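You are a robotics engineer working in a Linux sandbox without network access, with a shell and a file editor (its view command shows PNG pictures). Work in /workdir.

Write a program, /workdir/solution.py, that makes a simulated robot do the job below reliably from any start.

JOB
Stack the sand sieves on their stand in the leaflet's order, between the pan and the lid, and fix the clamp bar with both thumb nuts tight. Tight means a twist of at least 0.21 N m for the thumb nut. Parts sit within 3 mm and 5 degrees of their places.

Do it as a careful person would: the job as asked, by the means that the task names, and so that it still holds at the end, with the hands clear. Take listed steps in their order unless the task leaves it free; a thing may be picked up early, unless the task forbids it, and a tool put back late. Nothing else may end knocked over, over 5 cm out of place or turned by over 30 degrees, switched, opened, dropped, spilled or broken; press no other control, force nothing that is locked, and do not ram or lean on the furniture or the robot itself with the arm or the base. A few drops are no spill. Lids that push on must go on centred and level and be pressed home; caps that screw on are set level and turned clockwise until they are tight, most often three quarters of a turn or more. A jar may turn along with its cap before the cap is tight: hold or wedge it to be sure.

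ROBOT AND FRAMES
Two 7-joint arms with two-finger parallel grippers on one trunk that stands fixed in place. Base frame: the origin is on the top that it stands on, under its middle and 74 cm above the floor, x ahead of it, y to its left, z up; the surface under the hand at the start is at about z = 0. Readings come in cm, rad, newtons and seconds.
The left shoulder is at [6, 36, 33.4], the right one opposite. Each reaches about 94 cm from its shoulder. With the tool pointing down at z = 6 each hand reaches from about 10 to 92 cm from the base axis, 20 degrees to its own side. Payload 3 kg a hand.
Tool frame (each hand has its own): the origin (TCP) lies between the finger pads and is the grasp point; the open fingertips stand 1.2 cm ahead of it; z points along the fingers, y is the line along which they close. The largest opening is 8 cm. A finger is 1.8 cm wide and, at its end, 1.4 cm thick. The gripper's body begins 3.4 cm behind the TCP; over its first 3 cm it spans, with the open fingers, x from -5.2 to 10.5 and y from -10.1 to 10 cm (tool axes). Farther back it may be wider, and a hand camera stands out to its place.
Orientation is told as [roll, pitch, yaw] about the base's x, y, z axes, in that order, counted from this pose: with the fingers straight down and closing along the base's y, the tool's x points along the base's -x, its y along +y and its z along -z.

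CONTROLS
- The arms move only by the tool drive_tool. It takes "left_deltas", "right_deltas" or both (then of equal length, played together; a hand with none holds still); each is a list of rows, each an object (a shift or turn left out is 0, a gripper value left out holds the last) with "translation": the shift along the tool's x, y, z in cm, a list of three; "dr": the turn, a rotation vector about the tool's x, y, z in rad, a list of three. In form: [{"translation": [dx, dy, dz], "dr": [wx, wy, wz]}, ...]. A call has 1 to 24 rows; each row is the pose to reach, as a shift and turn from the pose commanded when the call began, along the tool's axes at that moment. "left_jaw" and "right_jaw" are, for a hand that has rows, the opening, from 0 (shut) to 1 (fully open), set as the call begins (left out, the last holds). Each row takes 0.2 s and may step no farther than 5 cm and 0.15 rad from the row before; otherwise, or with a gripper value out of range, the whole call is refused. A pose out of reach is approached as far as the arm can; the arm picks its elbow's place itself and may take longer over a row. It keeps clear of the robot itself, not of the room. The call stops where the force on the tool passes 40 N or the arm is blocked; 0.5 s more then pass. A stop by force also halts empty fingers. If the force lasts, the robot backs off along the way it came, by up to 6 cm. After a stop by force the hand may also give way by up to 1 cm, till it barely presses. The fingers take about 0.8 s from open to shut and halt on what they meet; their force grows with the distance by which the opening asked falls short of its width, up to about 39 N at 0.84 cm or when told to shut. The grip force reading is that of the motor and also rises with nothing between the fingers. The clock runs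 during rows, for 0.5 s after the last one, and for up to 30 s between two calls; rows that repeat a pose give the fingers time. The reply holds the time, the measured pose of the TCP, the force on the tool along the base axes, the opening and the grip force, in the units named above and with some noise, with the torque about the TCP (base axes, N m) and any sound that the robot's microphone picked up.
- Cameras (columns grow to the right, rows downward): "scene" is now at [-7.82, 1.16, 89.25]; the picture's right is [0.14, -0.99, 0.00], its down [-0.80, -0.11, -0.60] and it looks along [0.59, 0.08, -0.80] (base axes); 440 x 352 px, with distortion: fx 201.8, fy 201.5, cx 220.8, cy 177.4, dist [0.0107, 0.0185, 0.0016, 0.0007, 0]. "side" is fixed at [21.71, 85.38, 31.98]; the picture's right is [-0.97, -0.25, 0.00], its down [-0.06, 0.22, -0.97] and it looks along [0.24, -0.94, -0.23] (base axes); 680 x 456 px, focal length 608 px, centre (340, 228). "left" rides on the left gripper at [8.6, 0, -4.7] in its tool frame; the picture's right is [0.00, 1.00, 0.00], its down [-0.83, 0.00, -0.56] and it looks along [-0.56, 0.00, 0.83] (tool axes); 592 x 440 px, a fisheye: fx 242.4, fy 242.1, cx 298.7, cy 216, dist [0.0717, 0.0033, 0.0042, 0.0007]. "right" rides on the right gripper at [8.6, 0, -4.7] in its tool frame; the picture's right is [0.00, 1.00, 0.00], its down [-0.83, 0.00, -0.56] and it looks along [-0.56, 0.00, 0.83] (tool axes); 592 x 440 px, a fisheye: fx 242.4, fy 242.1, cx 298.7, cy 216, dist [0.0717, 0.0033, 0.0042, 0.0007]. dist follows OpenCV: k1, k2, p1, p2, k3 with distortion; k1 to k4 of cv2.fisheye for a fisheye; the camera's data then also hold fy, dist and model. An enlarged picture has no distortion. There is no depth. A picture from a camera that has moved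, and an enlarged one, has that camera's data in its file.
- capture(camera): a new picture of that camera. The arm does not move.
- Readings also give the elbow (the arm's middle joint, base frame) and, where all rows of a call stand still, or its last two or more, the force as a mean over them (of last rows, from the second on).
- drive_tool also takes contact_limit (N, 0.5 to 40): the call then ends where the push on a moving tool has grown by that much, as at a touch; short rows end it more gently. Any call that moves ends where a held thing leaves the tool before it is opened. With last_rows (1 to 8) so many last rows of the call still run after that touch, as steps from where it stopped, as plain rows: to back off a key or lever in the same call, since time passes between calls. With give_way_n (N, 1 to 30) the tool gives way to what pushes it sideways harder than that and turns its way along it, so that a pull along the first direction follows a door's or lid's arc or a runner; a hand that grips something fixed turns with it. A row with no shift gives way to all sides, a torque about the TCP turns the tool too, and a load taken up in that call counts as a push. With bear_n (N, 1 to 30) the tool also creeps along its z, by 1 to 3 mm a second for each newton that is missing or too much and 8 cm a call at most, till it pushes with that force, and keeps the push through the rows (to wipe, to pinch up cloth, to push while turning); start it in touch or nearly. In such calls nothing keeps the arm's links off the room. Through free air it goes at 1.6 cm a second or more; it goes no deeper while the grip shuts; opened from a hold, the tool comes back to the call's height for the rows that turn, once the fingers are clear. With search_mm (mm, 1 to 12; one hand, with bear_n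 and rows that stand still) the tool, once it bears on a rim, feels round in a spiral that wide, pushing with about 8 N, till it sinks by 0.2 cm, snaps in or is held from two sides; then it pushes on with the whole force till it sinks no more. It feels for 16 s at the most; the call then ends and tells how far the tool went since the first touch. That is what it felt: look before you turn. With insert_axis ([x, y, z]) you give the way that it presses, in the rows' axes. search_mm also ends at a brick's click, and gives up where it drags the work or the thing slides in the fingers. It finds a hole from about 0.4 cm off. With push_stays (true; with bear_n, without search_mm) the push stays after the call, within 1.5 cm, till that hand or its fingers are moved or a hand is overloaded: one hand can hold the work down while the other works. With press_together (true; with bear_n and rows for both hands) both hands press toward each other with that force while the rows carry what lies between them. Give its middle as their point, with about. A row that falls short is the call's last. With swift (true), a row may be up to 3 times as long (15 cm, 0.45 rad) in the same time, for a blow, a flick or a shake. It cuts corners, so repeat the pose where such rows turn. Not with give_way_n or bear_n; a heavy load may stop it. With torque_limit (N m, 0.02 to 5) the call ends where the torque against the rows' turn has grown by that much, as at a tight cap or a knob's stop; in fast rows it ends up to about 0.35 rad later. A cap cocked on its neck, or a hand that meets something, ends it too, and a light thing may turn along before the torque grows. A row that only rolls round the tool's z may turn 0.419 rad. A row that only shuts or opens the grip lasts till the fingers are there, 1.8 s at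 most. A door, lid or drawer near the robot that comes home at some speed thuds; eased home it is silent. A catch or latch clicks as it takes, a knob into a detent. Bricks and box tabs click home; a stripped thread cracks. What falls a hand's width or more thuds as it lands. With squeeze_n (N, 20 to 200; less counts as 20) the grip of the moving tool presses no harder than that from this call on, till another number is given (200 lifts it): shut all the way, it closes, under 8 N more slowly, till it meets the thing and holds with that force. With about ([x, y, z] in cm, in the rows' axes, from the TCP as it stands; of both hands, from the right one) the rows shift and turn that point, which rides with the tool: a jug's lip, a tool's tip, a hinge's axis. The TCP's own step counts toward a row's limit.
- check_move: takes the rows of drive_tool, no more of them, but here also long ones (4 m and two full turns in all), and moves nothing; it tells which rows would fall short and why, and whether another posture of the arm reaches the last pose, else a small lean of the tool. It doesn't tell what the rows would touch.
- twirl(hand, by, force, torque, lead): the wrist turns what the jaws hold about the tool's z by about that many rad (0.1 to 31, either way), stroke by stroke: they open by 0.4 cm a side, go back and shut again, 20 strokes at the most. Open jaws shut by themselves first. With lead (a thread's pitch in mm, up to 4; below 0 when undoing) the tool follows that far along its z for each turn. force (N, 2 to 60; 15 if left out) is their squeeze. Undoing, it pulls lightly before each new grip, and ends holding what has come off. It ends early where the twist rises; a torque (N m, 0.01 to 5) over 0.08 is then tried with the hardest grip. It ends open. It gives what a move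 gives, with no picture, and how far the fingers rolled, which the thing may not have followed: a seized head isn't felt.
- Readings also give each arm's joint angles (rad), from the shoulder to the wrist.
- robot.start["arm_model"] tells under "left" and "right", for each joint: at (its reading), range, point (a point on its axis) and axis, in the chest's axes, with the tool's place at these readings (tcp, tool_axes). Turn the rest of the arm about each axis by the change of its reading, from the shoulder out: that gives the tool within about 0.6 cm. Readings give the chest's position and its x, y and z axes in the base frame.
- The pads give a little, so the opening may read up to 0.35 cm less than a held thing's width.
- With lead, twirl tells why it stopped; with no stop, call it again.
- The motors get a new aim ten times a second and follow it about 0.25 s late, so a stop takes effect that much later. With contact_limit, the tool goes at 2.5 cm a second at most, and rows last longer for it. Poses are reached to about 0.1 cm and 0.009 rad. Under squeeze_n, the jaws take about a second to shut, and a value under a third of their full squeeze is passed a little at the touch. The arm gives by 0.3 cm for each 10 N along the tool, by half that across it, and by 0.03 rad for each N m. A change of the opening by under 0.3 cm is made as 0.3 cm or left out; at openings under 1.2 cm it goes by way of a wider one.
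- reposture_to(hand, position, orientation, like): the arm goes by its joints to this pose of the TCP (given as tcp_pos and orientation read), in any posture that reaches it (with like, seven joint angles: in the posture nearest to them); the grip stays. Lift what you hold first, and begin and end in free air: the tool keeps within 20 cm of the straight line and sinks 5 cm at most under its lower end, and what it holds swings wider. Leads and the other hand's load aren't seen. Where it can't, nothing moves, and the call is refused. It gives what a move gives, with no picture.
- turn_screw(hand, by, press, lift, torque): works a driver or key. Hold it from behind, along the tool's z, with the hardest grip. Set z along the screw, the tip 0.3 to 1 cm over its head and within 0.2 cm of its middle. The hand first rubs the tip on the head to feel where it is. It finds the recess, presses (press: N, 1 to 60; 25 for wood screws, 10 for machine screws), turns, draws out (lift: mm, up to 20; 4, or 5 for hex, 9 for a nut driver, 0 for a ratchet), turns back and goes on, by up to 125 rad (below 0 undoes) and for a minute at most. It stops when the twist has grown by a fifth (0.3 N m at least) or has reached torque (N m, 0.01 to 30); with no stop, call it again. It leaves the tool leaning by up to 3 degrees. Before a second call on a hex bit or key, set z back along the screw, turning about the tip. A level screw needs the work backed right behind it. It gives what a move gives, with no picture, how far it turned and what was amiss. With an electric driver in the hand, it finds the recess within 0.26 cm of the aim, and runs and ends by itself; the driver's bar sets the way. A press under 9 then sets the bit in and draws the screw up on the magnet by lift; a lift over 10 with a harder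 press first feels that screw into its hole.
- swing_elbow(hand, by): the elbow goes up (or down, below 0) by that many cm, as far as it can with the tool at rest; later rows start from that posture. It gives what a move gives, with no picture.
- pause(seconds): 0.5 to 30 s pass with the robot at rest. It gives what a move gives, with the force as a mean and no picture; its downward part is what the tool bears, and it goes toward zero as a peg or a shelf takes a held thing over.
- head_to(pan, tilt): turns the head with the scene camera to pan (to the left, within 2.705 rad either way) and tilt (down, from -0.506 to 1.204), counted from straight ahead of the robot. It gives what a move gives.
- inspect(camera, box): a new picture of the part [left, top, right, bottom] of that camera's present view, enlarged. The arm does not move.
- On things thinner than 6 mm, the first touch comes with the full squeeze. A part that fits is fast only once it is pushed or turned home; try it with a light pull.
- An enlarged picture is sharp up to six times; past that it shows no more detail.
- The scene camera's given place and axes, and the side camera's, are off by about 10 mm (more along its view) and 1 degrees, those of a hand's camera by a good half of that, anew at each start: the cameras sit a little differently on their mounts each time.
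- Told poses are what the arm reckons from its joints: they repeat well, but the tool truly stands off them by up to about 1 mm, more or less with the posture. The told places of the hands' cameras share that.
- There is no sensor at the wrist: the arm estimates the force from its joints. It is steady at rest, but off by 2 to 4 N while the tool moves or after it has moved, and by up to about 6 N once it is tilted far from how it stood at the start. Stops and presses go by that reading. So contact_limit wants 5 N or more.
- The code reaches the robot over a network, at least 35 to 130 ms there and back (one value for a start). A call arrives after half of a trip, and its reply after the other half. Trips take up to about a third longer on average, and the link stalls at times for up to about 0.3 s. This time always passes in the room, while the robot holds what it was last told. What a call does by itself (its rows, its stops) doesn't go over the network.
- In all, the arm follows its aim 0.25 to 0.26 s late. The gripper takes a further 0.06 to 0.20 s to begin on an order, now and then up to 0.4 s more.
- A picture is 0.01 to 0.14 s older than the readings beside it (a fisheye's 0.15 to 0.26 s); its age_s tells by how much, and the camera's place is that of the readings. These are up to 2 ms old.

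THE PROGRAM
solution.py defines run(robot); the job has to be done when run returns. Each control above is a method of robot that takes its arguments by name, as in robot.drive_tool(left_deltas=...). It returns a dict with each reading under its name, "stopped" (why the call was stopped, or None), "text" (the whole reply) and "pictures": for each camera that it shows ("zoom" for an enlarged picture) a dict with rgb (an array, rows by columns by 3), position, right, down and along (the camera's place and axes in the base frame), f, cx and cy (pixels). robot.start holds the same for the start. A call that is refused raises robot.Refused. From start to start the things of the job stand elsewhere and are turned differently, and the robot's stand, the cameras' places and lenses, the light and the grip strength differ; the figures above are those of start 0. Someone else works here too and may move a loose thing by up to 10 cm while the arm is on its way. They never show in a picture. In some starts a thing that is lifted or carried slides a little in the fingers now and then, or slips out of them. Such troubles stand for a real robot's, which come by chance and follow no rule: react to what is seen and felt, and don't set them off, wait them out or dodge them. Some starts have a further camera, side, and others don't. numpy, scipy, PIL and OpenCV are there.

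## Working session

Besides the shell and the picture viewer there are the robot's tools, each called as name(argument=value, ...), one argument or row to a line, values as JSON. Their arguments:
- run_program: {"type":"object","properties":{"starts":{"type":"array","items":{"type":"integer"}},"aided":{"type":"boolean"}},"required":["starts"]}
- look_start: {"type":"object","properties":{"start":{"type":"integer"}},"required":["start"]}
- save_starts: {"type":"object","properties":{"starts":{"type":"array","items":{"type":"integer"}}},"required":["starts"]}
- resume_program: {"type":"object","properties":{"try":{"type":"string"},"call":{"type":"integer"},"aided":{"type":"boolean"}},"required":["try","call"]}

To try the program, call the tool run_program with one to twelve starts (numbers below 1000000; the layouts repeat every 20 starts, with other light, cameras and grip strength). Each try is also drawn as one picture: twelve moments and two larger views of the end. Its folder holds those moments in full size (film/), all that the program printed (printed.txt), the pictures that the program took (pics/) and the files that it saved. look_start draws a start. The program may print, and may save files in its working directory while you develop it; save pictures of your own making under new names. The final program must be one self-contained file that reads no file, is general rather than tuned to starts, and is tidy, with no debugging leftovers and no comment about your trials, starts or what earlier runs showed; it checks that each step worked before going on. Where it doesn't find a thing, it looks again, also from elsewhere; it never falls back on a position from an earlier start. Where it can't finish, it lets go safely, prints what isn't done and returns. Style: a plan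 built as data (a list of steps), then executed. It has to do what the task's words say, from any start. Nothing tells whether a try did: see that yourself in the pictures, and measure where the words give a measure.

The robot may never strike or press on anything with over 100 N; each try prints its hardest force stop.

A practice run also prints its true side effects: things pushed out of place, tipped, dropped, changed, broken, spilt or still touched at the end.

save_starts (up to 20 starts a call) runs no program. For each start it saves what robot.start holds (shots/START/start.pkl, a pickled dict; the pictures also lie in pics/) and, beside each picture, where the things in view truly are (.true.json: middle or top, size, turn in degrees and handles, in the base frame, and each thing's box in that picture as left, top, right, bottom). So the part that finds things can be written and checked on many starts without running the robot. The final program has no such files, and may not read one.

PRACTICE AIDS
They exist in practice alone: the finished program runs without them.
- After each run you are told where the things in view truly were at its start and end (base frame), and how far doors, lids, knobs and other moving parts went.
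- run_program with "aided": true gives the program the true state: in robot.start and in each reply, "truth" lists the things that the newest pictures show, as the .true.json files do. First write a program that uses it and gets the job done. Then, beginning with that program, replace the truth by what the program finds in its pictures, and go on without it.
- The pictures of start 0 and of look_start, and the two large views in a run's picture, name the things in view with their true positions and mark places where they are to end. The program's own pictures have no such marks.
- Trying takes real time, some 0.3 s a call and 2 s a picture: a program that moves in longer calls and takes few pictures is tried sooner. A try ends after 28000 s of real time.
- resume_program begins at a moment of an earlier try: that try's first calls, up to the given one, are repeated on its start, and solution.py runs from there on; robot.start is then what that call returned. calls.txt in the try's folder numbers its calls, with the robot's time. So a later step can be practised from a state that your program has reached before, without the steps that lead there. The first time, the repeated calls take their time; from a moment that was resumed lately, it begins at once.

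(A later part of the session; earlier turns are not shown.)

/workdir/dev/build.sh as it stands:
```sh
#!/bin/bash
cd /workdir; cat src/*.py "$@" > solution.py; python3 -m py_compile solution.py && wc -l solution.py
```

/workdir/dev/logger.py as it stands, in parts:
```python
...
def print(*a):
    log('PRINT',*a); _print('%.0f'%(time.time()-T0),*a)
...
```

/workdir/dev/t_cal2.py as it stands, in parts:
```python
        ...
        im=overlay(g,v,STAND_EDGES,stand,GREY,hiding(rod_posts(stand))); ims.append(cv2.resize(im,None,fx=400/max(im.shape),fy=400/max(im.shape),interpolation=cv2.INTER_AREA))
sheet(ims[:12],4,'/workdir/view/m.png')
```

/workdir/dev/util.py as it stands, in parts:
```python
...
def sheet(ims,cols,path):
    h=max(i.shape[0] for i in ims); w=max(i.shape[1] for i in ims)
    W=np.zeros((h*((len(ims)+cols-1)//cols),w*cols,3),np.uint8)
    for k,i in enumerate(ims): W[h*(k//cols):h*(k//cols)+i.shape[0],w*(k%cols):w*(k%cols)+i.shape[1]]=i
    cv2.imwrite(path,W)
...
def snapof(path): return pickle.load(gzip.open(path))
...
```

```bash
cd /workdir && sed -n 1,330p src/f_job.py
```

```text
# ---------------------------------------------------------------- the job

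TRAVEL_FLOOR = 3.8
WALL_MARGIN = 2.5               # a wall may stand at any edge of the table
HOVER = 24.0
JAW_ROOM = 1.8
PASSING_ANGLES = np.radians([-28.5, 28.5, 151.5, 208.5])    # off the line of the rods, at which a hand fits between them
CALIBRATION_VIEWS = [(-100, 0, 0, 24), (-10, 12, 0, 30), (0, -2, 12, 27), (10, 0, 0, 33), (90, 0, 0, 24), (180, 0, 0, 24)]
LOOKOUTS = [(37, 28, 180), (36, 22, 0), (38, 4, 180), (40, 45, 180), (46, 30, 90)]
SEATED, SEATED_TILT = 0.2, np.radians(4.5)
PLAY = 0.05                     # of a part in the rim below it
LEAD_IN = 0.42                  # how far a nut sinks onto its stud before the thread begins
STARTING_ROLL = 2.0
TORQUES = (0.35, 0.28, 0.24)    # N m; the next one is asked for where the pads slip on a seated nut


class Job:
    def __init__(self, robot):
        self.robot = robot
        self.left, self.right = self.arms = [Arm(robot, side) for side in ("left", "right")]
        left, right = (View(robot.start["pictures"][arm.side]) for arm in self.arms)
        self.room = Room(right=WALL_MARGIN - table_reach(right, bearing(-np.pi / 2), 50),
                         left=table_reach(left, bearing(np.pi / 2), 50) - WALL_MARGIN,
                         front=min(table_reach(view, bearing(0), 62) for view in (left, right)) - WALL_MARGIN)
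        self.parkings = {arm: self.plan_parking(arm) for arm in self.arms}
        self.random = np.random.default_rng(0)
        self.wanted = [PAN, *SIEVES.values(), LID, BAR, NUT, NUT]   # the first is the one in work
        self.stack = []
        self.loose = []
        self.stud_sides = (1, -1)
        self.way_home = None                                        # down to where the part in work has lain

    # ---- getting about

    def other(self, arm):
        return self.right if arm is self.left else self.left

    def busy_arm(self):
        return min(self.right, self.left, key=lambda arm: (arm.held is None, arm.parked))

    def plan_parking(self, arm):
        place = downward((36, np.clip(46 * arm.sign, self.room.right + 17, self.room.left - 17), 50), np.pi)
        return plan_posture(arm.chain, self.room, arm.joints, [place])[0], place

    def plan_way(self, arm, way, load=None):
        """The posture in which to begin a way, and its cost, with the other arm parked."""
        other = self.other(arm)
        room = replace(self.room, other_arm=other.chain.spheres(self.parkings[other][0]))
        return plan_posture(arm.chain, room, arm.joints, way, arm.load() if load is None else load)

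    def back_out(self, arm):
        while arm.way_out:
            arm.glide(arm.way_out[-1], None)
            arm.way_out.pop()

    def swing_to(self, arm, joints, target):
        self.back_out(arm)
        other = self.other(arm)
        room = replace(self.room, other_arm=other.chain.spheres(other.joints, other.load()))
        for _ in range(3):
            route = plan_route(arm.chain, room, arm.joints, joints, arm.load(), self.random)
            if route:
                with suppress(NoRoute):
                    for via in route[:-1]:
                        arm.swing(via)
                    return arm.swing(joints, target)
        raise NoRoute(f"the {arm.side} arm found no clear route to {target[:3, 3].round(1)}")

    def park(self, arm):
        if not arm.parked:
            self.swing_to(arm, *self.parkings[arm])
            arm.parked = True

    def travel(self, arm, joints, target):
        self.park(self.other(arm))
        self.swing_to(arm, joints, target)

    def visit(self, arm, target):
        """Takes the hand to a pose in free air; tells whether it got there."""
        joints, cost = self.plan_way(arm, [target])
        try:
            if np.isfinite(cost):
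                self.travel(arm, joints, target)
        except NoRoute:
            return False
        return np.isfinite(cost)

    def clear_hands(self):
        for arm in self.arms:
            self.back_out(arm)
            if arm.aim[2, 3] < self.room.floor + 8:
                arm.glide(at_height(arm.aim, self.room.floor + 8), None)
        for arm in self.arms:
            self.park(arm)

    # ---- finding things

    def stack_top(self):
        return STAND_TOP + sum(kind.rise for kind in self.stack)

    def nut_seat(self, number):
        return self.room.stand @ pose([self.stud_sides[number] * ROD_OFFSET, 0, self.stack_top() + NUT.rise])

    def seat(self):
        """Where the part in work is to sit."""
        if self.wanted[0] is NUT:
            return self.nut_seat(2 - self.wanted.count(NUT))
        return at_height(self.room.stand, self.stack_top() + self.wanted[0].rise)

    def search_stand(self):
        arm, known, stack_top = self.busy_arm(), self.room.stand, self.stack and self.stack_top()
        places = [] if known is None else [known @ downward((0, 3 * side, 30), side * np.pi / 2) for side in (-1, 1)]
        places += [downward((x, y * arm.sign, 33), np.radians(heading)) for x, y, heading in
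                   [(38, 4, 180), (36, 0, 0), *LOOKOUTS]]
        for place in places:
            if self.visit(arm, place):
                stand, agreement = find_stand(arm.look(), carry(place, [-3, 0, 0]), 24, stack_top)
                if agreement > 0.4:
                    stand, agreement = find_stand(arm.look(carry(stand, 2 * UP), 9), stand[:2, 3], 3, stack_top)
                if agreement > 0.6:
                    yaw = yaw_of(stand) if known is None else yaw_of(known) + wrap(yaw_of(stand) - yaw_of(known), np.pi)
                    self.room.stand, self.room.floor = level([*stand[:2, 3], 0], yaw), TRAVEL_FLOOR
                    return
        raise Trouble("the stand is nowhere to be seen")

    def sight_stand(self, arm):
        """Views of the stand's foot and studs by the camera as told, in the form that calibrate takes."""
        view = arm.look(carry(self.room.stand, 2 * UP), 7.5).remount(np.zeros(6))
        stand, agreement = find_stand(view, self.room.stand[:2, 3], 3)
        seen = [(view, STAND_EDGES, stand)]
        for side in (-1, 1) if agreement > 0.6 else ():
            guess = carry(stand, [side * ROD_OFFSET, 0, STUD_TOP])
            view = arm.look(guess, 1.5).remount(np.zeros(6))
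            stud = find_stud(view, guess)
            if stud is not None:
                seen.append((view, STUD_EDGES + [side * ROD_OFFSET, 0, STUD_TOP, 0, 0, 0, 0, 0], shifted(stand, stud - guess)))
        return seen if agreement > 0.6 else None

    def calibrate_camera(self, side):
        """Finds how a hand's camera sits, from views of the stand all round and from aside."""
        arm = getattr(self, side)
        middle = self.room.stand[:3, 3]
        inward = np.arctan2(*(arm.chain.shoulder - middle)[1::-1])
        places = [downward(middle + turn(UP * inward) @ [nearer, -aside * arm.sign, z], inward + np.radians(heading) * arm.sign)
                  for heading, nearer, aside, z in CALIBRATION_VIEWS]
        sightings = [seen for seen in (self.sight_stand(arm) for place in places if self.visit(arm, place)) if seen]
        mount, stand, agreement = calibrate(sightings)
        if agreement < 0.6:
            raise Trouble(f"the {arm.side} camera's views of the stand do not agree")
        arm.mount, self.room.stand = mount, at_height(stand, 0)
        self.stud_sides = (1, -1) if carry(np.linalg.inv(stand), self.right.chain.shoulder)[0] > 0 else (-1, 1)

    def study_leaflet(self):
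        arm = self.right
        for y in (-6, -22, 10):
            facing = downward((40, y, 36), np.pi) @ pose(axes=turn([0, -0.6, 0]))
            if self.visit(arm, facing):
                leaflet, score = find_leaflet(arm.look())
                drawings = on_leaflet(leaflet, *np.transpose(LEAFLET_SIEVE_CELLS))
                order = read_leaflet(arm.look(drawings, 4), leaflet) if score > 0.25 else None
                if order:
                    self.room.leaflet, self.wanted[1:1 + len(order)] = leaflet, [SIEVES[colour] for colour in order]
                    return
        raise Trouble("the leaflet could not be read")

    def may_lie_at(self, place):
        behind, aside, _ = carry(np.linalg.inv(self.room.leaflet), place[:3, 3])
        return apart(place, self.room.stand) > 4 and (behind < 0 or abs(aside) > LEAFLET_HALF)

    def look_closely(self, arm, part, margin=1.5):
        """Measures a part anew; tells whether it still lies about where it was."""
        view = arm.look(part.outline(), part.kind.radius + margin)
        place = find_part(view, part.kind, part.pose, margin, [*arm.posts(), *rod_posts(self.room.stand)])
        if place is not None:
            if part.kind in SIEVES.values():
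                heading, seen = label_heading(view, place)
                if seen or not part.label_seen:
                    place, part.label_seen = place @ level((0, 0, 0), heading - np.pi / 2 - yaw_of(place)), seen
                else:
                    place = place @ level((0, 0, 0), yaw_of(part.pose) - yaw_of(place))
            part.pose = place
        return place is not None

    def missing(self):
        return [kind for kind in dict.fromkeys(self.wanted)
                if sum(part.kind is kind for part in self.loose) < self.wanted.count(kind)]

    def survey(self, arm):
        """Notes the missing parts that the camera shows from where it is."""
        whole = arm.look()
        middle = carry(arm.tool, [-3, 0, 0])[:2]
        for kind in self.missing():
            for guess in candidates(whole, kind, middle, min(26, arm.tool[2, 3] + 6), kind.lying_top, 8):
                part = Part(kind, guess)
                if (kind in self.missing() and self.may_lie_at(guess) and looks_like(whole, kind, guess, 0.15)
                        and self.look_closely(arm, part)
                        and all(apart(part.pose, other.pose) > kind.radius for other in self.loose if other.kind is kind)):
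                    self.loose.append(part)

    def search_part(self, kind):
        """Looks for a part from one place after another, beginning on the side where its board lies."""
        first = self.left if kind in SIEVES.values() else self.right
        for (x, y, heading), arm in product(LOOKOUTS, (first, self.other(first))):
            if self.visit(arm, downward((x, y * arm.sign, 28), np.radians(heading) * arm.sign)):
                self.survey(arm)
                if any(part.kind is kind for part in self.loose):
                    return
        raise Trouble(f"the {kind.name} is nowhere to be seen")

    # ---- picking up

    def on_stand(self, place):
        return apart(place, self.room.stand) < ROD_OFFSET + 1 and place[2, 3] > STAND_TOP + 2

    def ways_to_seat(self, seat, kind):
        """The tool's ways down to where a part is to sit."""
        angles = {BAR: (0, np.pi), NUT: np.radians(np.arange(0, 360, 30))}.get(kind, PASSING_ANGLES)
        ends = [downward(seat[:3, 3] - UP * kind.grip_depth, yaw_of(seat) + angle) for angle in angles]
        rolls = np.linspace(0, STARTING_ROLL, 4) if kind is NUT else [0]
        return [[at_height(end, HOVER), *[end @ level((0, 0, 0), roll) for roll in rolls]] for end in ends]

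    def ways_to_grasp(self, arm, part):
        """Ways down to a loose part with room for the fingers, each with a cost."""
        kind, yaw = part.kind, yaw_of(part.pose)
        if self.on_stand(part.pose):
            seat = level(part.pose[:3, 3], yaw if kind is BAR else yaw_of(self.room.stand))
            yield from ((way[:2], 0) for way in self.ways_to_seat(seat, kind))
            return
        if kind is BAR:
            headings = [(yaw, 0), (yaw + np.pi, 0)]
        else:
            labelled = kind in SIEVES.values()
            headings = [(heading, 1.5 * labelled) for heading in np.radians(np.arange(0, 360, 20))]
            headings += [(yaw + angle, 0) for angle in PASSING_ANGLES if labelled]
        outward = (part.pose[:3, 3] - arm.chain.shoulder) * [1, 1, 0]
        for heading, cost in headings:
            grasp = downward(part.pose[:3, 3] - UP * kind.grip_depth, heading)
            fingers = carry(grasp, [[0, side * (kind.grip_width + JAW_ROOM + 1.6) / 2, 0] for side in (-1, 1)])
            room = min([np.linalg.norm((other.outline()[:, None] - fingers)[..., :2], axis=2).min() - other.kind.radius
                        for other in self.loose if other is not part] + [3])
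            if room < 1.2:
                continue
            cost += 0.2 * (3 - room)
            if np.linalg.norm(outward) < 21.5:
                gate = shifted(at_height(grasp, 7.7), 22.5 * unit(outward) - outward)
                yield [gate, at_height(grasp, 6.3), grasp], cost
            else:
                yield [at_height(grasp, 10.5), grasp], cost
                yield [at_height(grasp, 7.7), grasp], cost + 0.2

    def plan_grasp(self, kind):
        """The arm, part, posture and way that serve best to fetch a part of this kind for its seat."""
        options = []
        for arm in self.arms:
            seating = min(self.plan_way(arm, way, kind.spheres())[1] for way in self.ways_to_seat(self.seat(), kind))
            for part in [part for part in self.loose if part.kind is kind and np.isfinite(seating)]:
                stretch = max(0, np.linalg.norm((part.pose[:3, 3] - arm.chain.shoulder)[:2]) - 45) / 20
                for way, cost in self.ways_to_grasp(arm, part):
                    joints, effort = self.plan_way(arm, way, kind.spheres())
                    options.append((seating + stretch + cost + effort, arm, part, joints, way))
        best = min(options, key=lambda option: option[0], default=[np.inf])
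        if not np.isfinite(best[0]):
            raise Trouble(f"no hand can take the {kind.name} from where it lies to its place")
        return best[1:]

    def follow(self, arm, joints, way):
        """Takes the hand along a way, up to its last pose but one."""
        self.travel(arm, joints, way[0])
        for before, above in zip(way, way[1:-1]):
            arm.way_out.append(before)
            arm.glide(above, None)

    def reach_over(self, kind):
        """Brings a hand over a part of this kind and gives the arm, the part and the pose of the grasp."""
        for _ in range(6):
            if not any(part.kind is kind for part in self.loose):
                self.search_part(kind)
            arm, part, joints, way = self.plan_grasp(kind)
            self.follow(arm, joints, way)
            arm.set_jaws(kind.grip_width + JAW_ROOM, 1)
            planned = part.pose
            if not self.look_closely(arm, part):
                self.loose.clear()
                continue
            twist = 0 if self.on_stand(planned) and kind is not BAR else wrap(yaw_of(part.pose) - yaw_of(planned), np.pi)
            grasp = downward(part.pose[:3, 3] - UP * kind.grip_depth, yaw_of(way[-1]) + twist)
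            if kind is BAR:
                grasp = nudged(grasp, np.r_[0, 0, 0, np.cross(UP, part.pose[:3, 2])])
            if apart(part.pose, planned) < 1.0 and abs(twist) < 0.2 and arm.can_drive(grasp):
                if not self.on_stand(planned):
                    self.way_home = [*way[:-1], grasp]
                return arm, part, grasp
        raise Trouble(f"no hand got over the {kind.name}")

    def pick_up(self, kind):
        arm, part, grasp = self.reach_over(kind)
        above = at_height(grasp, arm.aim[2, 3])
        arm.glide(above, None)
        arm.way_out.append(above)
        arm.glide(grasp)
        if not self.look_closely(arm, part, 0.8) or apart(part.pose, grasp) > 0.7:
            raise Trouble(f"the {kind.name} is not between the fingers")
        arm.glide(shifted(arm.aim, (part.pose - arm.tool)[:3, 3] - UP * kind.grip_depth))
        arm.set_jaws(0, 5)
        if not arm.grips(kind):
            shut_to = arm.opening
            arm.set_jaws(kind.grip_width + JAW_ROOM)
            raise Trouble(f"the fingers shut to {shut_to} cm on the {kind.name}")
        inside = np.linalg.inv(arm.tool) @ part.pose
        yaw = yaw_of(FINGERS_DOWN @ inside[:3, :3])
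        yaw -= wrap(yaw, np.pi) if kind is BAR else 0
        self.loose.remove(part)
        arm.held, part.in_hand = part, pose(inside[:3, 3] * [1, 0, 1], FINGERS_DOWN @ turn(UP * yaw))
        self.back_out(arm)
        return arm

    def let_go(self, arm):
        """Opens the fingers, lifts them off the part and notes where it lies."""
        part, arm.held = arm.held, None
        part.pose = arm.tool @ part.in_hand
        arm.set_jaws(part.kind.grip_width + 1.2)
        arm.glide(shifted(arm.aim, UP * min(5, arm.way_out[-1][2, 3] - arm.aim[2, 3])))
        if not self.look_closely(arm, part, 1.0):
            raise Trouble(f"the {part.kind.name} is not seen where it was set down")
        self.loose.append(part)

    def put_back(self, arm):
        """Sets the held part down where it was picked up."""
        self.back_out(arm)
        way = self.way_home
```

```bash
cd /workdir && sed -n 330,600p src/f_job.py; cat src/g_plan.py; cat dev/logger.py dev/x1.py dev/x5.py dev/util.py
```

```text
        way = self.way_home
        joints, cost = self.plan_way(arm, way)
        if not np.isfinite(cost):
            raise Trouble(f"the {arm.held.kind.name} can't be taken back")
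        self.follow(arm, joints, way)
        arm.way_out.append(arm.aim)
        home = shifted(way[-1], UP * arm.held.kind.grip_depth)
        arm.glide(self.aligned(arm, home, self.misfit(arm, home)[2], yaw_of(arm.tool @ arm.held.in_hand)), None)
        arm.drive(shifted(arm.aim, -UP * (self.misfit(arm, home)[2] + 0.3)), step=0.4, contact_limit=7)
        self.let_go(arm)

    # ---- setting down on the stand

    def look_at_held(self, arm, view=None):
        """Measures how the part sits in the fingers."""
        part = arm.held
        part.pose = arm.tool @ part.in_hand
        view = view or arm.look(part.outline(), part.kind.radius + 0.8)
        place = find_held(view, part.kind, arm.tool, part.in_hand, arm.posts()) if arm.grips(part.kind) else None
        if place is None:
            raise Trouble(f"the {part.kind.name} is not seen in the fingers")
        part.pose, part.in_hand = place, np.linalg.inv(arm.tool) @ place

    def look_at_stand(self, arm):
        guess = self.room.stand
        view = arm.look(carry(guess, 2 * UP), 7.5)
        stack = [(*guess[:2, 3], PAN.radius + 0.1, 0, self.stack_top())] if self.stack else []
        stand, agreement = fit_stand(view, guess, stack, 0, WIDE_REACHES)
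        say('  stand', '%.2f' % agreement, (stand - guess)[:2, 3])
        if agreement < 0.5:
            raise Trouble("the stand is not where it was")
        self.room.stand = stand

    def look_at_studs(self, arm, sides):
        """Measures the stand anew by these studs, from either side of the held part, which would hide them."""
        over, guesses = arm.aim, carry(self.room.stand, [[side * ROD_OFFSET, 0, STUD_TOP] for side in sides])
        sightings = [[] for _ in sides]
        for aside in (over @ pose([0, y, 0]) for y in (-6.5, 6.5)):
            if arm.can_drive(aside):
                arm.glide(aside, None)
                for guess, seen in zip(guesses, sightings):
                    view = arm.look(guess, 1.5)
                    stud = find_stud(view, guess)
                    seen += [] if stud is None else [(view.camera[:3, 3], stud)]
        arm.glide(over, None)
        if not all(sightings):
            raise Trouble("a stud is not where it was")
        studs = np.array([crossing(seen, STUD_TOP) for seen in sightings])
        twist = angle_about(UP, guesses[1] - guesses[0], studs[1] - studs[0]) if len(sides) > 1 else 0
        self.room.stand = nudged(self.room.stand, [*(studs - guesses).mean(0)[:2], 0, 0, 0, twist])

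    def hover(self, arm, seat, kind):
        """Brings the hand over a seat, with a sieve's labels facing as the leaflet shows them where it can."""
        options = []
        for way in self.ways_to_seat(seat, kind):
            joints, cost = self.plan_way(arm, way)
            if np.isfinite(cost):
                if kind is NUT:
                    cost += 3 * max(0, STARTING_ROLL + 0.3 - arm.chain.roll_room(joints))
                elif arm.held.label_seen:
                    cost += 2 * abs(wrap(yaw_of(way[-1] @ arm.held.in_hand) - yaw_of(seat), np.pi))
                options.append((cost, joints, way[0]))
        if not options:
            raise Trouble(f"the {arm.side} hand can't get over the {kind.name}'s place")
        self.travel(arm, *min(options, key=lambda option: option[0])[1:])

    def misfit(self, arm, seat):
        """The held part's offset from its seat."""
        return (arm.tool @ arm.held.in_hand - seat)[:3, 3]

    def aligned(self, arm, seat, lift, yaw=None):
        """The aim that puts the held part level and so far over the seat, allowing for how the arm lags its aim."""
        place = arm.tool @ arm.held.in_hand
        twist = np.cross(place[:3, 2], UP)
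        if arm.held.kind is BAR and yaw is None:
            twist += UP * wrap(yaw_of(seat) - yaw_of(place), np.pi)
        shift = seat[:3, 3] + UP * lift - turn(twist) @ (place - arm.tool)[:3, 3] - arm.tool[:3, 3]
        return nudged(arm.aim, np.r_[shift, twist])

    def check_grip(self, arm, view=None):
        """Looks at the held part, and takes it back if the hand would have to lean too far to set it level."""
        self.look_at_held(arm, view)
        kind, swivel = arm.held.kind, tilt_of(arm.held.in_hand)
        depth = max(STUD_TOP - self.seat()[2, 3], 2.5)
        if swivel > (0.04 if kind is NUT else max(0.4 / depth, 0.035)):
            self.put_back(arm)
            raise Trouble(f"the {kind.name} swivelled in the fingers by {np.degrees(swivel):.0f} degrees")

    def bring(self):
        """Has a hand hold the part in work level over its seat."""
        kind = self.wanted[0]
        arm = self.busy_arm() if self.busy_arm().held else self.pick_up(kind)
        self.hover(arm, self.seat(), kind)
        if kind is BAR or kind is NUT:
            self.look_at_studs(arm, self.stud_sides if kind is BAR else [self.stud_sides[-self.wanted.count(NUT)]])
        else:
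            self.look_at_stand(arm)
        self.check_grip(arm)
        arm.glide(self.aligned(arm, self.seat(), self.misfit(arm, self.seat())[2]), None)
        arm.way_out.append(arm.aim)
        return arm

    def sight_seat(self, arm):
        """Lowers the held part, and measures it and the rim that is to take it in one view."""
        seat, part = self.seat(), arm.held
        arm.glide(self.aligned(arm, seat, 4))
        view = arm.look([seat[:3, 3] + 4 * UP, seat[:3, 3] - part.kind.rise * UP], 3.8)
        self.check_grip(arm, view)
        top = part.pose[2, 3]
        hidden = hiding([*arm.posts(), *rod_posts(self.room.stand), (*part.pose[:2, 3], 2.85, top - 2.8, top)])
        below, place = self.stack[-1] if self.stack else None, at_height(seat, self.stack_top() if self.stack else 0)
        for edges, reaches in ((below.edges if below else RING, WIDE_REACHES), (below.fine_edges if below else RING, FINE_REACHES)):
            place, agreement = fit(view, edges, below.tint if below else GREY, place, np.array([0.3, 0.3, 0.02, 0, 0, 0]),
                                   reaches, hidden)
        offset = (place - seat)[:3, 3] * [1, 1, 0]
        say('  sight', part.in_hand[:3, 3], '%.1f' % np.degrees(tilt_of(part.in_hand)), offset[:2], '%.2f' % agreement)
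        distance = np.linalg.norm(offset)
        return shifted(seat, offset * (1 - PLAY / distance)) if agreement > 0.35 and PLAY < distance < 0.6 else seat

    def lower_onto(self, arm, seat, lift):
        """Lines the held part up so far over the seat and lowers it, feeling for the way in if it is caught."""
        for more in (0.9, 0.5, 0.2, 0):
            arm.glide(self.aligned(arm, seat, lift + more))
        say('  homed', self.misfit(arm, seat))
        arm.drive(shifted(arm.aim, -UP * (self.misfit(arm, seat)[2] + 0.4)), step=0.2, contact_limit=7)
        say('  touch', self.misfit(arm, seat), arm.force)
        if self.misfit(arm, seat)[2] > SEATED:
            arm.press(9, search_mm=4)
            say('  search', self.misfit(arm, seat), arm.force)
        if self.misfit(arm, seat)[2] > SEATED or not arm.grips(arm.held.kind):
            raise Trouble(f"the {arm.held.kind.name} did not go down onto its seat")

    def lies_at(self, seat, within):
        return next((part for part in self.loose
                     if part.kind is self.wanted[0] and np.linalg.norm((part.pose - seat)[:3, 3]) < within), None)

    def stack_next(self):
        """Sets the next part on the stack, unless it sits there already."""
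        def seated():
            part = self.lies_at(self.seat(), 1)
            if part: say('  after', part.kind.name, (part.pose - self.seat())[:3, 3], '%.1f' % np.degrees(tilt_of(part.pose)))
            return part and np.abs((part.pose - self.seat())[:3, 3]).max() < 0.3 and tilt_of(part.pose) < SEATED_TILT and part

        kind = self.wanted[0]
        if not seated():
            arm = self.bring()
            if kind is BAR:
                self.lower_onto(arm, self.seat(), 2.7)
            else:
                self.lower_onto(arm, self.sight_seat(arm), 0.85)
            if np.linalg.norm(self.misfit(arm, self.seat())[:2]) > 0.15:
                arm.drive(self.aligned(arm, self.seat(), self.misfit(arm, self.seat())[2]), step=0.1, contact_limit=8)
            self.let_go(arm)
        part = seated()
        if not part:
            raise Trouble(f"the {kind.name} does not sit square on the stand")
        self.loose.remove(part)
        self.stack.append(self.wanted.pop(0))

    # ---- the thumb nuts

    def start_nut(self):
        """Sets a nut on the next stud and turns it onto the thread."""
        arm = self.bring()
        self.lower_onto(arm, at_height(self.seat(), STUD_TOP + NUT.rise - LEAD_IN), LEAD_IN + 0.3)
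        nut, arm.held = arm.held, None
        try:
            arm.press(6, STARTING_ROLL, about=[nut.in_hand[0, 3], 0, 0])
        finally:
            nut.pose = arm.tool @ nut.in_hand
            arm.set_jaws(NUT.grip_width + 1.3)
        return nut

    def centre_on_nut(self, arm, seat, guess):
        """Puts the open fingers round the nut on a stud and gives its pose."""
        nut = Part(NUT, guess)
        if not self.look_closely(arm, nut, 1.2) or apart(nut.pose, seat) > 1.5:
            raise Trouble("no nut is seen on the stud")
        say('  nut', (nut.pose - seat)[:3, 3], (np.linalg.inv(arm.tool) @ nut.pose)[:3, 3], '%.1f' % np.degrees(tilt_of(nut.pose)))
        upright = downward(nut.pose[:3, 3], yaw_of(arm.aim))
        if arm.tool[2, 3] > nut.pose[2, 3] + 1:
            arm.glide(at_height(upright, arm.aim[2, 3]))
            arm.way_out.append(arm.aim)
            arm.glide(upright)
            return self.centre_on_nut(arm, seat, nut.pose)
        for _ in range(3):
            if np.linalg.norm((nut.pose - arm.tool)[:3, 3]) > 0.05:
                arm.glide(nudged(arm.aim, np.r_[(nut.pose - arm.tool)[:3, 3], np.cross(arm.tool[:3, 2], -UP)]))
        arm.way_out = [at_height(arm.aim, HOVER)]
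        return nut.pose

    def tighten(self, number, nut=None):
        """Turns the nut on a stud until it lies on the bar and takes the torque."""
        seat, arm = self.nut_seat(number), self.busy_arm()
        if apart(arm.tool, seat) > 1.5 or not arm.way_out:
            arm = min(self.arms, key=lambda arm: min(self.plan_way(arm, way)[1] for way in self.ways_to_seat(seat, NUT)))
            self.hover(arm, seat, NUT)
            arm.set_jaws(NUT.grip_width + 1.3, 1)
        guess, tight, torques = nut.pose if nut else seat, False, list(TORQUES)
        for _ in range(9):
            high = (self.centre_on_nut(arm, seat, guess) - seat)[2, 3]
            if tight and high < SEATED:
                return self.back_out(arm)
            tight = arm.twirl(2 * np.pi * max(high, 0) / THREAD_PITCH + 4, torques[0])
            say('  twirl', tight, '%.2f' % high, torques[0])
            guess = level(arm.tool[:3, 3])
            if high < SEATED and len(torques) > 1:
                torques.pop(0)
        raise Trouble("the nut does not come tight on the bar")

    def screw_on_next(self):
        nut = self.lies_at(self.seat(), 1.5)
        if nut:
            self.loose.remove(nut)
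        self.tighten(2 - self.wanted.count(NUT), nut or self.start_nut())
        self.wanted.pop(0)

    # ---- troubles

    def recover(self):
        """Frees the hands after a trouble and looks anew at the stand, and on it for the part in work."""
        for arm in self.arms:
            arm.wait(1.0)
            if not arm.parked:
                arm.chain.shunned.append(arm.joints)
            if arm.held and not arm.grips(arm.held.kind):
                arm.held = None
            self.back_out(arm)
        if self.room.stand is not None:
            self.loose.clear()
            self.search_stand()
            if self.wanted and not self.busy_arm().held:
                part = Part(self.wanted[0], shifted(self.seat(), 0.3 * UP))
                if self.look_closely(self.busy_arm(), part, 2.0):
                    self.loose.append(part)

    def give_up(self):
        for arm in self.arms:
            with suppress(Trouble, self.robot.Refused):
                if arm.held:
                    self.put_back(arm)
        with suppress(Trouble, self.robot.Refused):
            self.clear_hands()


# ---------------------------------------------------------------- the plan

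ATTEMPTS = 5


@dataclass
class Step:
    goal: str
    action: object
    arguments: tuple = ()


PLAN = [
    Step("get the hands out of the way", Job.clear_hands),
    Step("read the leaflet", Job.study_leaflet),
    Step("find the stand", Job.search_stand),
    Step("calibrate the left hand's camera", Job.calibrate_camera, ("left",)),
    Step("calibrate the right hand's camera", Job.calibrate_camera, ("right",)),
    Step("set the pan on the stand", Job.stack_next),
    *[Step(f"stack the leaflet's sieve no. {number + 1}", Job.stack_next) for number in range(len(SIEVES))],
    Step("put on the lid", Job.stack_next),
    Step("lay the clamp bar over the studs", Job.stack_next),
    Step("screw on the first thumb nut", Job.screw_on_next),
    Step("see where the stand is now", Job.search_stand),
    Step("screw on the second thumb nut", Job.screw_on_next),
    Step("make sure that the first thumb nut is still tight", Job.tighten, (0,)),
    Step("take the hands clear", Job.clear_hands),
]


def carry_out(job, step):
    """Does a step, with a fresh look after each trouble; tells whether it worked."""
    for attempt in range(ATTEMPTS):
        try:
            if attempt:
                job.recover()
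            step.action(job, *step.arguments)
            return True
        except (Trouble, job.robot.Refused) as trouble:
            print(f"Trouble in '{step.goal}': {trouble}")
    return False


def run(robot):
    job = Job(robot)
    for done, step in enumerate(PLAN):
        if not carry_out(job, step):
            job.give_up()
            print("Not done: " + "; ".join(step.goal for step in PLAN[done:]))
            return
    print("The sieves are stacked and clamped.")
import time, pickle, json
np.set_printoptions(precision=2,suppress=True,linewidth=220)
T0=time.time()
LOG=open('log.txt','w')
_print=print
def log(*a): _print('%.0f'%(time.time()-T0),*a,file=LOG,flush=True)
def say(*a): print('%.0f'%(time.time()-T0),*a); log('SAY',*a)
class Logged:
    def __init__(s,r): s.r=r; s.start=r.start; s.Refused=r.Refused; s.n=0; s.last=None
    def __getattr__(s,name):
        f=getattr(s.r,name)
        def call(**k):
            s.n+=1
            short={a:(np.round(v[-1].get('translation',[0]),2).tolist(),np.round(v[-1].get('dr',[0]),3).tolist(),len(v)) if a.endswith('deltas') else np.round(v,2).tolist() if isinstance(v,(list,float)) else v for a,v in k.items()}
            try: rep=f(**k)
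            except s.Refused as e:
                s.n-=1; log(s.n,name,short,'REFUSED',e); raise
            side=k.get('hand') or ('left' if 'left_deltas' in k else 'right' if 'right_deltas' in k else None)
            odd=[l for l in rep['text'].split('\n') if not l.startswith(('left_','right_','chest','head','time','left joints','right joints'))]
            s.last=rep
            if 'truth' in rep: s.truth=rep['truth']
            extra=''
            if side and side+'_tcp_pos' in rep: extra='t%.1f p%s o%s q%s F%s T%s w%s g%s'%(rep['time'],rep[side+'_tcp_pos'],rep[side+'_orientation'],np.array(rep[side+'_joint angles']),rep[side+'_force'],rep[side+'_ft_torque'],rep[side+'_opening'],rep[side+'_grip_force'])
            log(s.n,name,short,'->',extra,odd if name not in('inspect','capture') else '')
            return rep
        return call
def truth_of(j,name):
    t=getattr(j.robot,'truth',None) or j.robot.start.get('truth') or []
    t=t['things'] if isinstance(t,dict) else t
    return [(x['centre'],x['yaw'],x.get('tilt')) for x in t if name in x['name']]
def snap(j,tag):
    d=dict(room=(j.room.floor,j.room.stand,j.room.leaflet),wanted=[k.name for k in j.wanted],sides=j.stud_sides,home=j.way_home,
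           loose=[(p.kind.name,p.pose,p.label_seen) for p in j.loose],stack=[k.name for k in j.stack],
           arms=[(a.mount,a.aim,a.parked,a.way_out,a.held and (a.held.kind.name,a.held.pose,a.held.label_seen,a.held.in_hand)) for a in j.arms],
           start={k:v for k,v in j.robot.start.items() if k!='truth'},call=j.robot.n)
    d['start']['pictures']={k:dict(v,rgb=np.zeros_like(v['rgb'])) for k,v in d['start']['pictures'].items() if k in('left','right')}
    import gzip; pickle.dump(d,gzip.open(f'snap_{tag}.pkl.gz','wb')); log('SNAP',tag,'call',j.robot.n)
def restore(robot,path,call=None):
    import gzip; d=pickle.load(gzip.open(path)); now=robot.start; r=Logged(robot); r.start=d['start']; r.n=(call or d["call"])+1; j=Job(r)
    K={k.name:k for k in j.wanted}
    j.room.floor,j.room.stand,j.room.leaflet=d['room']; j.wanted=[K[n] for n in d['wanted']]; j.stud_sides=d['sides']; j.way_home=d['home']
    j.loose=[Part(K[n],*a) for n,*a in d['loose']]; j.stack=[K[n] for n in d['stack']]
    rep=robot.pause(seconds=0.5)
    for a,(m,aim,pk,wo,h) in zip(j.arms,d['arms']):
        a.read(rep); a.mount,a.aim,a.parked,a.way_out=m,aim,pk,wo; a.held=h and Part(K[h[0]],*h[1:])
    return j
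def print(*a):
    log('PRINT',*a); _print('%.0f'%(time.time()-T0),*a)
def say(*a): log('SAY',*a)
def go(j,first=0,last=99):
    for n,step in list(enumerate(PLAN))[first:last]:
        log('STEP',n,step.goal)
        if not carry_out(j,step):
            j.give_up(); print('Not done from',n,step.goal); return
        snap(j,str(n+1))
    print('done', j.robot.n)
def run(robot):
    go(Job(Logged(robot)))
import glob,gzip
def quick(robot):
    """a job with the calibration of an earlier run of this start"""
    for f in sorted(glob.glob('/workdir/runs/03[12]_*/snap_5.pkl.gz'))[::-1]:
        d=pickle.load(gzip.open(f))
        if np.allclose(d['start']['pictures']['scene' if 'scene' in d['start']['pictures'] else 'left']['position'],robot.start['pictures']['left']['position']): break
    else: raise SystemExit('no snapshot')
    j=Job(Logged(robot)); j.clear_hands(); K={k.name:k for k in j.wanted}
    j.room.floor,j.room.stand,j.room.leaflet=d['room']; j.wanted=[K[n] for n in d['wanted']]; j.stud_sides=d['sides']
    for a,x in zip(j.arms,d['arms']): a.mount=x[0]
    return j
def things(j):
    t=j.robot.truth
    return t['things'] if isinstance(t,dict) else t
def run(robot):
    j=quick(robot); rng=np.random.default_rng(int(abs(robot.start['left_tcp_pos'][0]*100)))
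    KINDS={'sieve pan':PAN,'sieve lid':LID,'clamp bar':BAR,'thumb nut':NUT,**{k.name:k for k in SIEVES.values()}}
    j.search_part(PAN); j.search_part(SIEVES['red'])
    shots=[]
    for kind in [PAN,SIEVES['blue'],LID,SIEVES['green'],NUT,SIEVES['yellow'],NUT,SIEVES['purple'],BAR,SIEVES['red']]:
        try:
            if not any(p.kind is kind for p in j.loose): continue
            arm=j.pick_up(kind)
            share=rng.uniform(0.1,0.75); a=arm.aim[:3,3]; b=j.room.stand[:3,3]+[6,0,0]
            p=a*(1-share)+b*share; p[2]=min(26,10+30*share)
            if np.linalg.norm((p-arm.chain.shoulder)[:2])<30: p[0]+=8
            if not j.visit(arm,downward(p,np.pi)): j.visit(arm,downward(p+[5,0,10],np.pi))
            arm.drive(arm.aim@pose(axes=turn([*rng.uniform(-0.3,0.3,2),0])))
            arm.drive(shifted(arm.aim,[*rng.uniform(-3,3,2),5]),step=2.5,**{arm.side+'_jaw':1.0}); arm.held=None
            arm.wait(2.0); log('DROP',kind.name,p,j.robot.n)
        except (Trouble,robot.Refused) as e:
            print(kind.name,e)
            for arm in j.arms: j.back_out(arm)
    for arm in j.arms:
        for x,y,h in LOOKOUTS:
            if j.visit(arm,downward((x,y*arm.sign,28),np.radians(h)*arm.sign)):
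                arm.wait(); r=j.robot.capture(camera=arm.side); T=things(j)
                shots.append(dict(pic=r['pictures'][arm.side],mount=arm.mount,tool=arm.tool,truth=T,name=None))
                if (x,y,h) in LOOKOUTS[:3]:
                    for t in T:
                        if t['name'] in KINDS and np.linalg.norm(np.array(t['centre'][:2])-carry(arm.tool,[-3,0,0])[:2])<17:
                            if t['name']=='clamp bar' or (t['tilt']<3 and rng.random()<0.8): continue
                            arm.look(t['centre'],KINDS[t['name']].radius+2.0)
                            shots.append(dict(pic=j.robot.last['pictures']['zoom'],mount=arm.mount,tool=arm.tool,truth=[t],name=t['name']))
    pickle.dump(dict(shots=shots,stand=j.room.stand,leaflet=j.room.leaflet),gzip.open('drops.pkl.gz','wb'))
    j.clear_hands()
    print([(t['name'],t['tilt'],t['centre'][2]) for t in {(t['name'],round(t['centre'][0])):t for o in shots for t in o['truth']}.values() if t['name'] in KINDS])
import json,glob,time,pickle,sys
import numpy as np, cv2
np.set_printoptions(precision=2,suppress=True,linewidth=200)
def src(*names):
    g={'say':lambda *a:None}
    exec(compile(''.join(open(f).read() for f in sorted(glob.glob('/workdir/src/*.py'))),'all','exec'),g); return g
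def load(path):
    d=json.load(open(path.replace('.png','.json'))); d['rgb']=cv2.imread(path)[:,:,::-1].copy(); return d
def draw(v,pts,scale=1,im=None,col=(0,0,255)):
    if im is None: im=cv2.resize(np.clip(v.image,0,255).astype(np.uint8),None,fx=scale,fy=scale,interpolation=cv2.INTER_CUBIC)[:,:,::-1].copy()
    for p in v.project(pts):
        if np.all(abs(p)<5000): cv2.circle(im,tuple(int(x) for x in ((p*scale-0.5)*16)),12,col,-1,cv2.LINE_AA,4)
    return im
def sheet(ims,cols,path):
    h=max(i.shape[0] for i in ims); w=max(i.shape[1] for i in ims)
    W=np.zeros((h*((len(ims)+cols-1)//cols),w*cols,3),np.uint8)
    for k,i in enumerate(ims): W[h*(k//cols):h*(k//cols)+i.shape[0],w*(k%cols):w*(k%cols)+i.shape[1]]=i
    cv2.imwrite(path,W)
import gzip
def snapof(path): return pickle.load(gzip.open(path))
CAM_IN_TOOL=None
def tool_of(g,v,start,side):
    lens=g['View'](start['pictures'][side]); 
    from scipy.spatial.transform import Rotation
    t0=g['pose'](start[side+'_tcp_pos'],Rotation.from_euler('xyz',start[side+'_orientation']).as_matrix()@g['FINGERS_DOWN'])
    return lens,t0
def overlay(g,v,edges,place,tint,hidden=None,reach=0.08):
    im=(255*(np.clip(v.image,0,255)/255)**0.6).astype(np.uint8)[:,:,::-1].copy()
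    tr=g['EdgeTrace'](v,edges,place,tint,reach,hidden)
    draw(v,g['carry'](place,edges[:,:3]),im=im,col=(255,255,255))
    m=np.abs(tr.misses(place))
    for p,e in zip(tr.pixels,m): cv2.circle(im,tuple(int(x) for x in ((p-0.5)*16)),30,(0,255,0) if e<max(0.7,0.035*tr.scale) else (0,0,255),-1,cv2.LINE_AA,4)
    return im
```

```bash
cd /workdir && dev/build.sh dev/logger.py dev/x1.py && cat > dev/t_drop0.py <<'E'
from util import *
import sys
tot=[]
for f in sorted(glob.glob('/workdir/runs/034_*/drops.pkl.gz')):
    d=snapof(f); seen={}
    for k,s in enumerate(d['shots']):
        if s['name']:
            t=s['truth'][0]; tot.append((f.split('/')[3],k,t['name'],t['tilt'],t['centre'],s['pic']['rgb'],t))
print(len(tot)); print(tot[0][6])
sel={}
for r in tot:
    if r[3]>8: sel.setdefault((r[0],r[2],round(r[4][0])),r)
ims=[]
for r in sel.values():
    im=cv2.resize(r[5][:,:,::-1],(260,220),interpolation=cv2.INTER_AREA)
    cv2.putText(im,'%s %d %s %d'%(r[0][9:],r[1],r[2][:9],r[3]),(3,14),0,0.5,(0,255,255),1); ims.append(im)
print(len(ims))
sheet(ims,7,'/workdir/view/m.png')
E
cd dev && python3 t_drop0.py
```

```text
1577 solution.py
110
{'name': 'green sieve', 'centre': [35.4, 18.0, 3.0], 'size': [5.5, 5.5, 2.6], 'yaw': -135.0, 'tilt': 25, 'foot_top_z': [0.3, 5.8]}
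33
```

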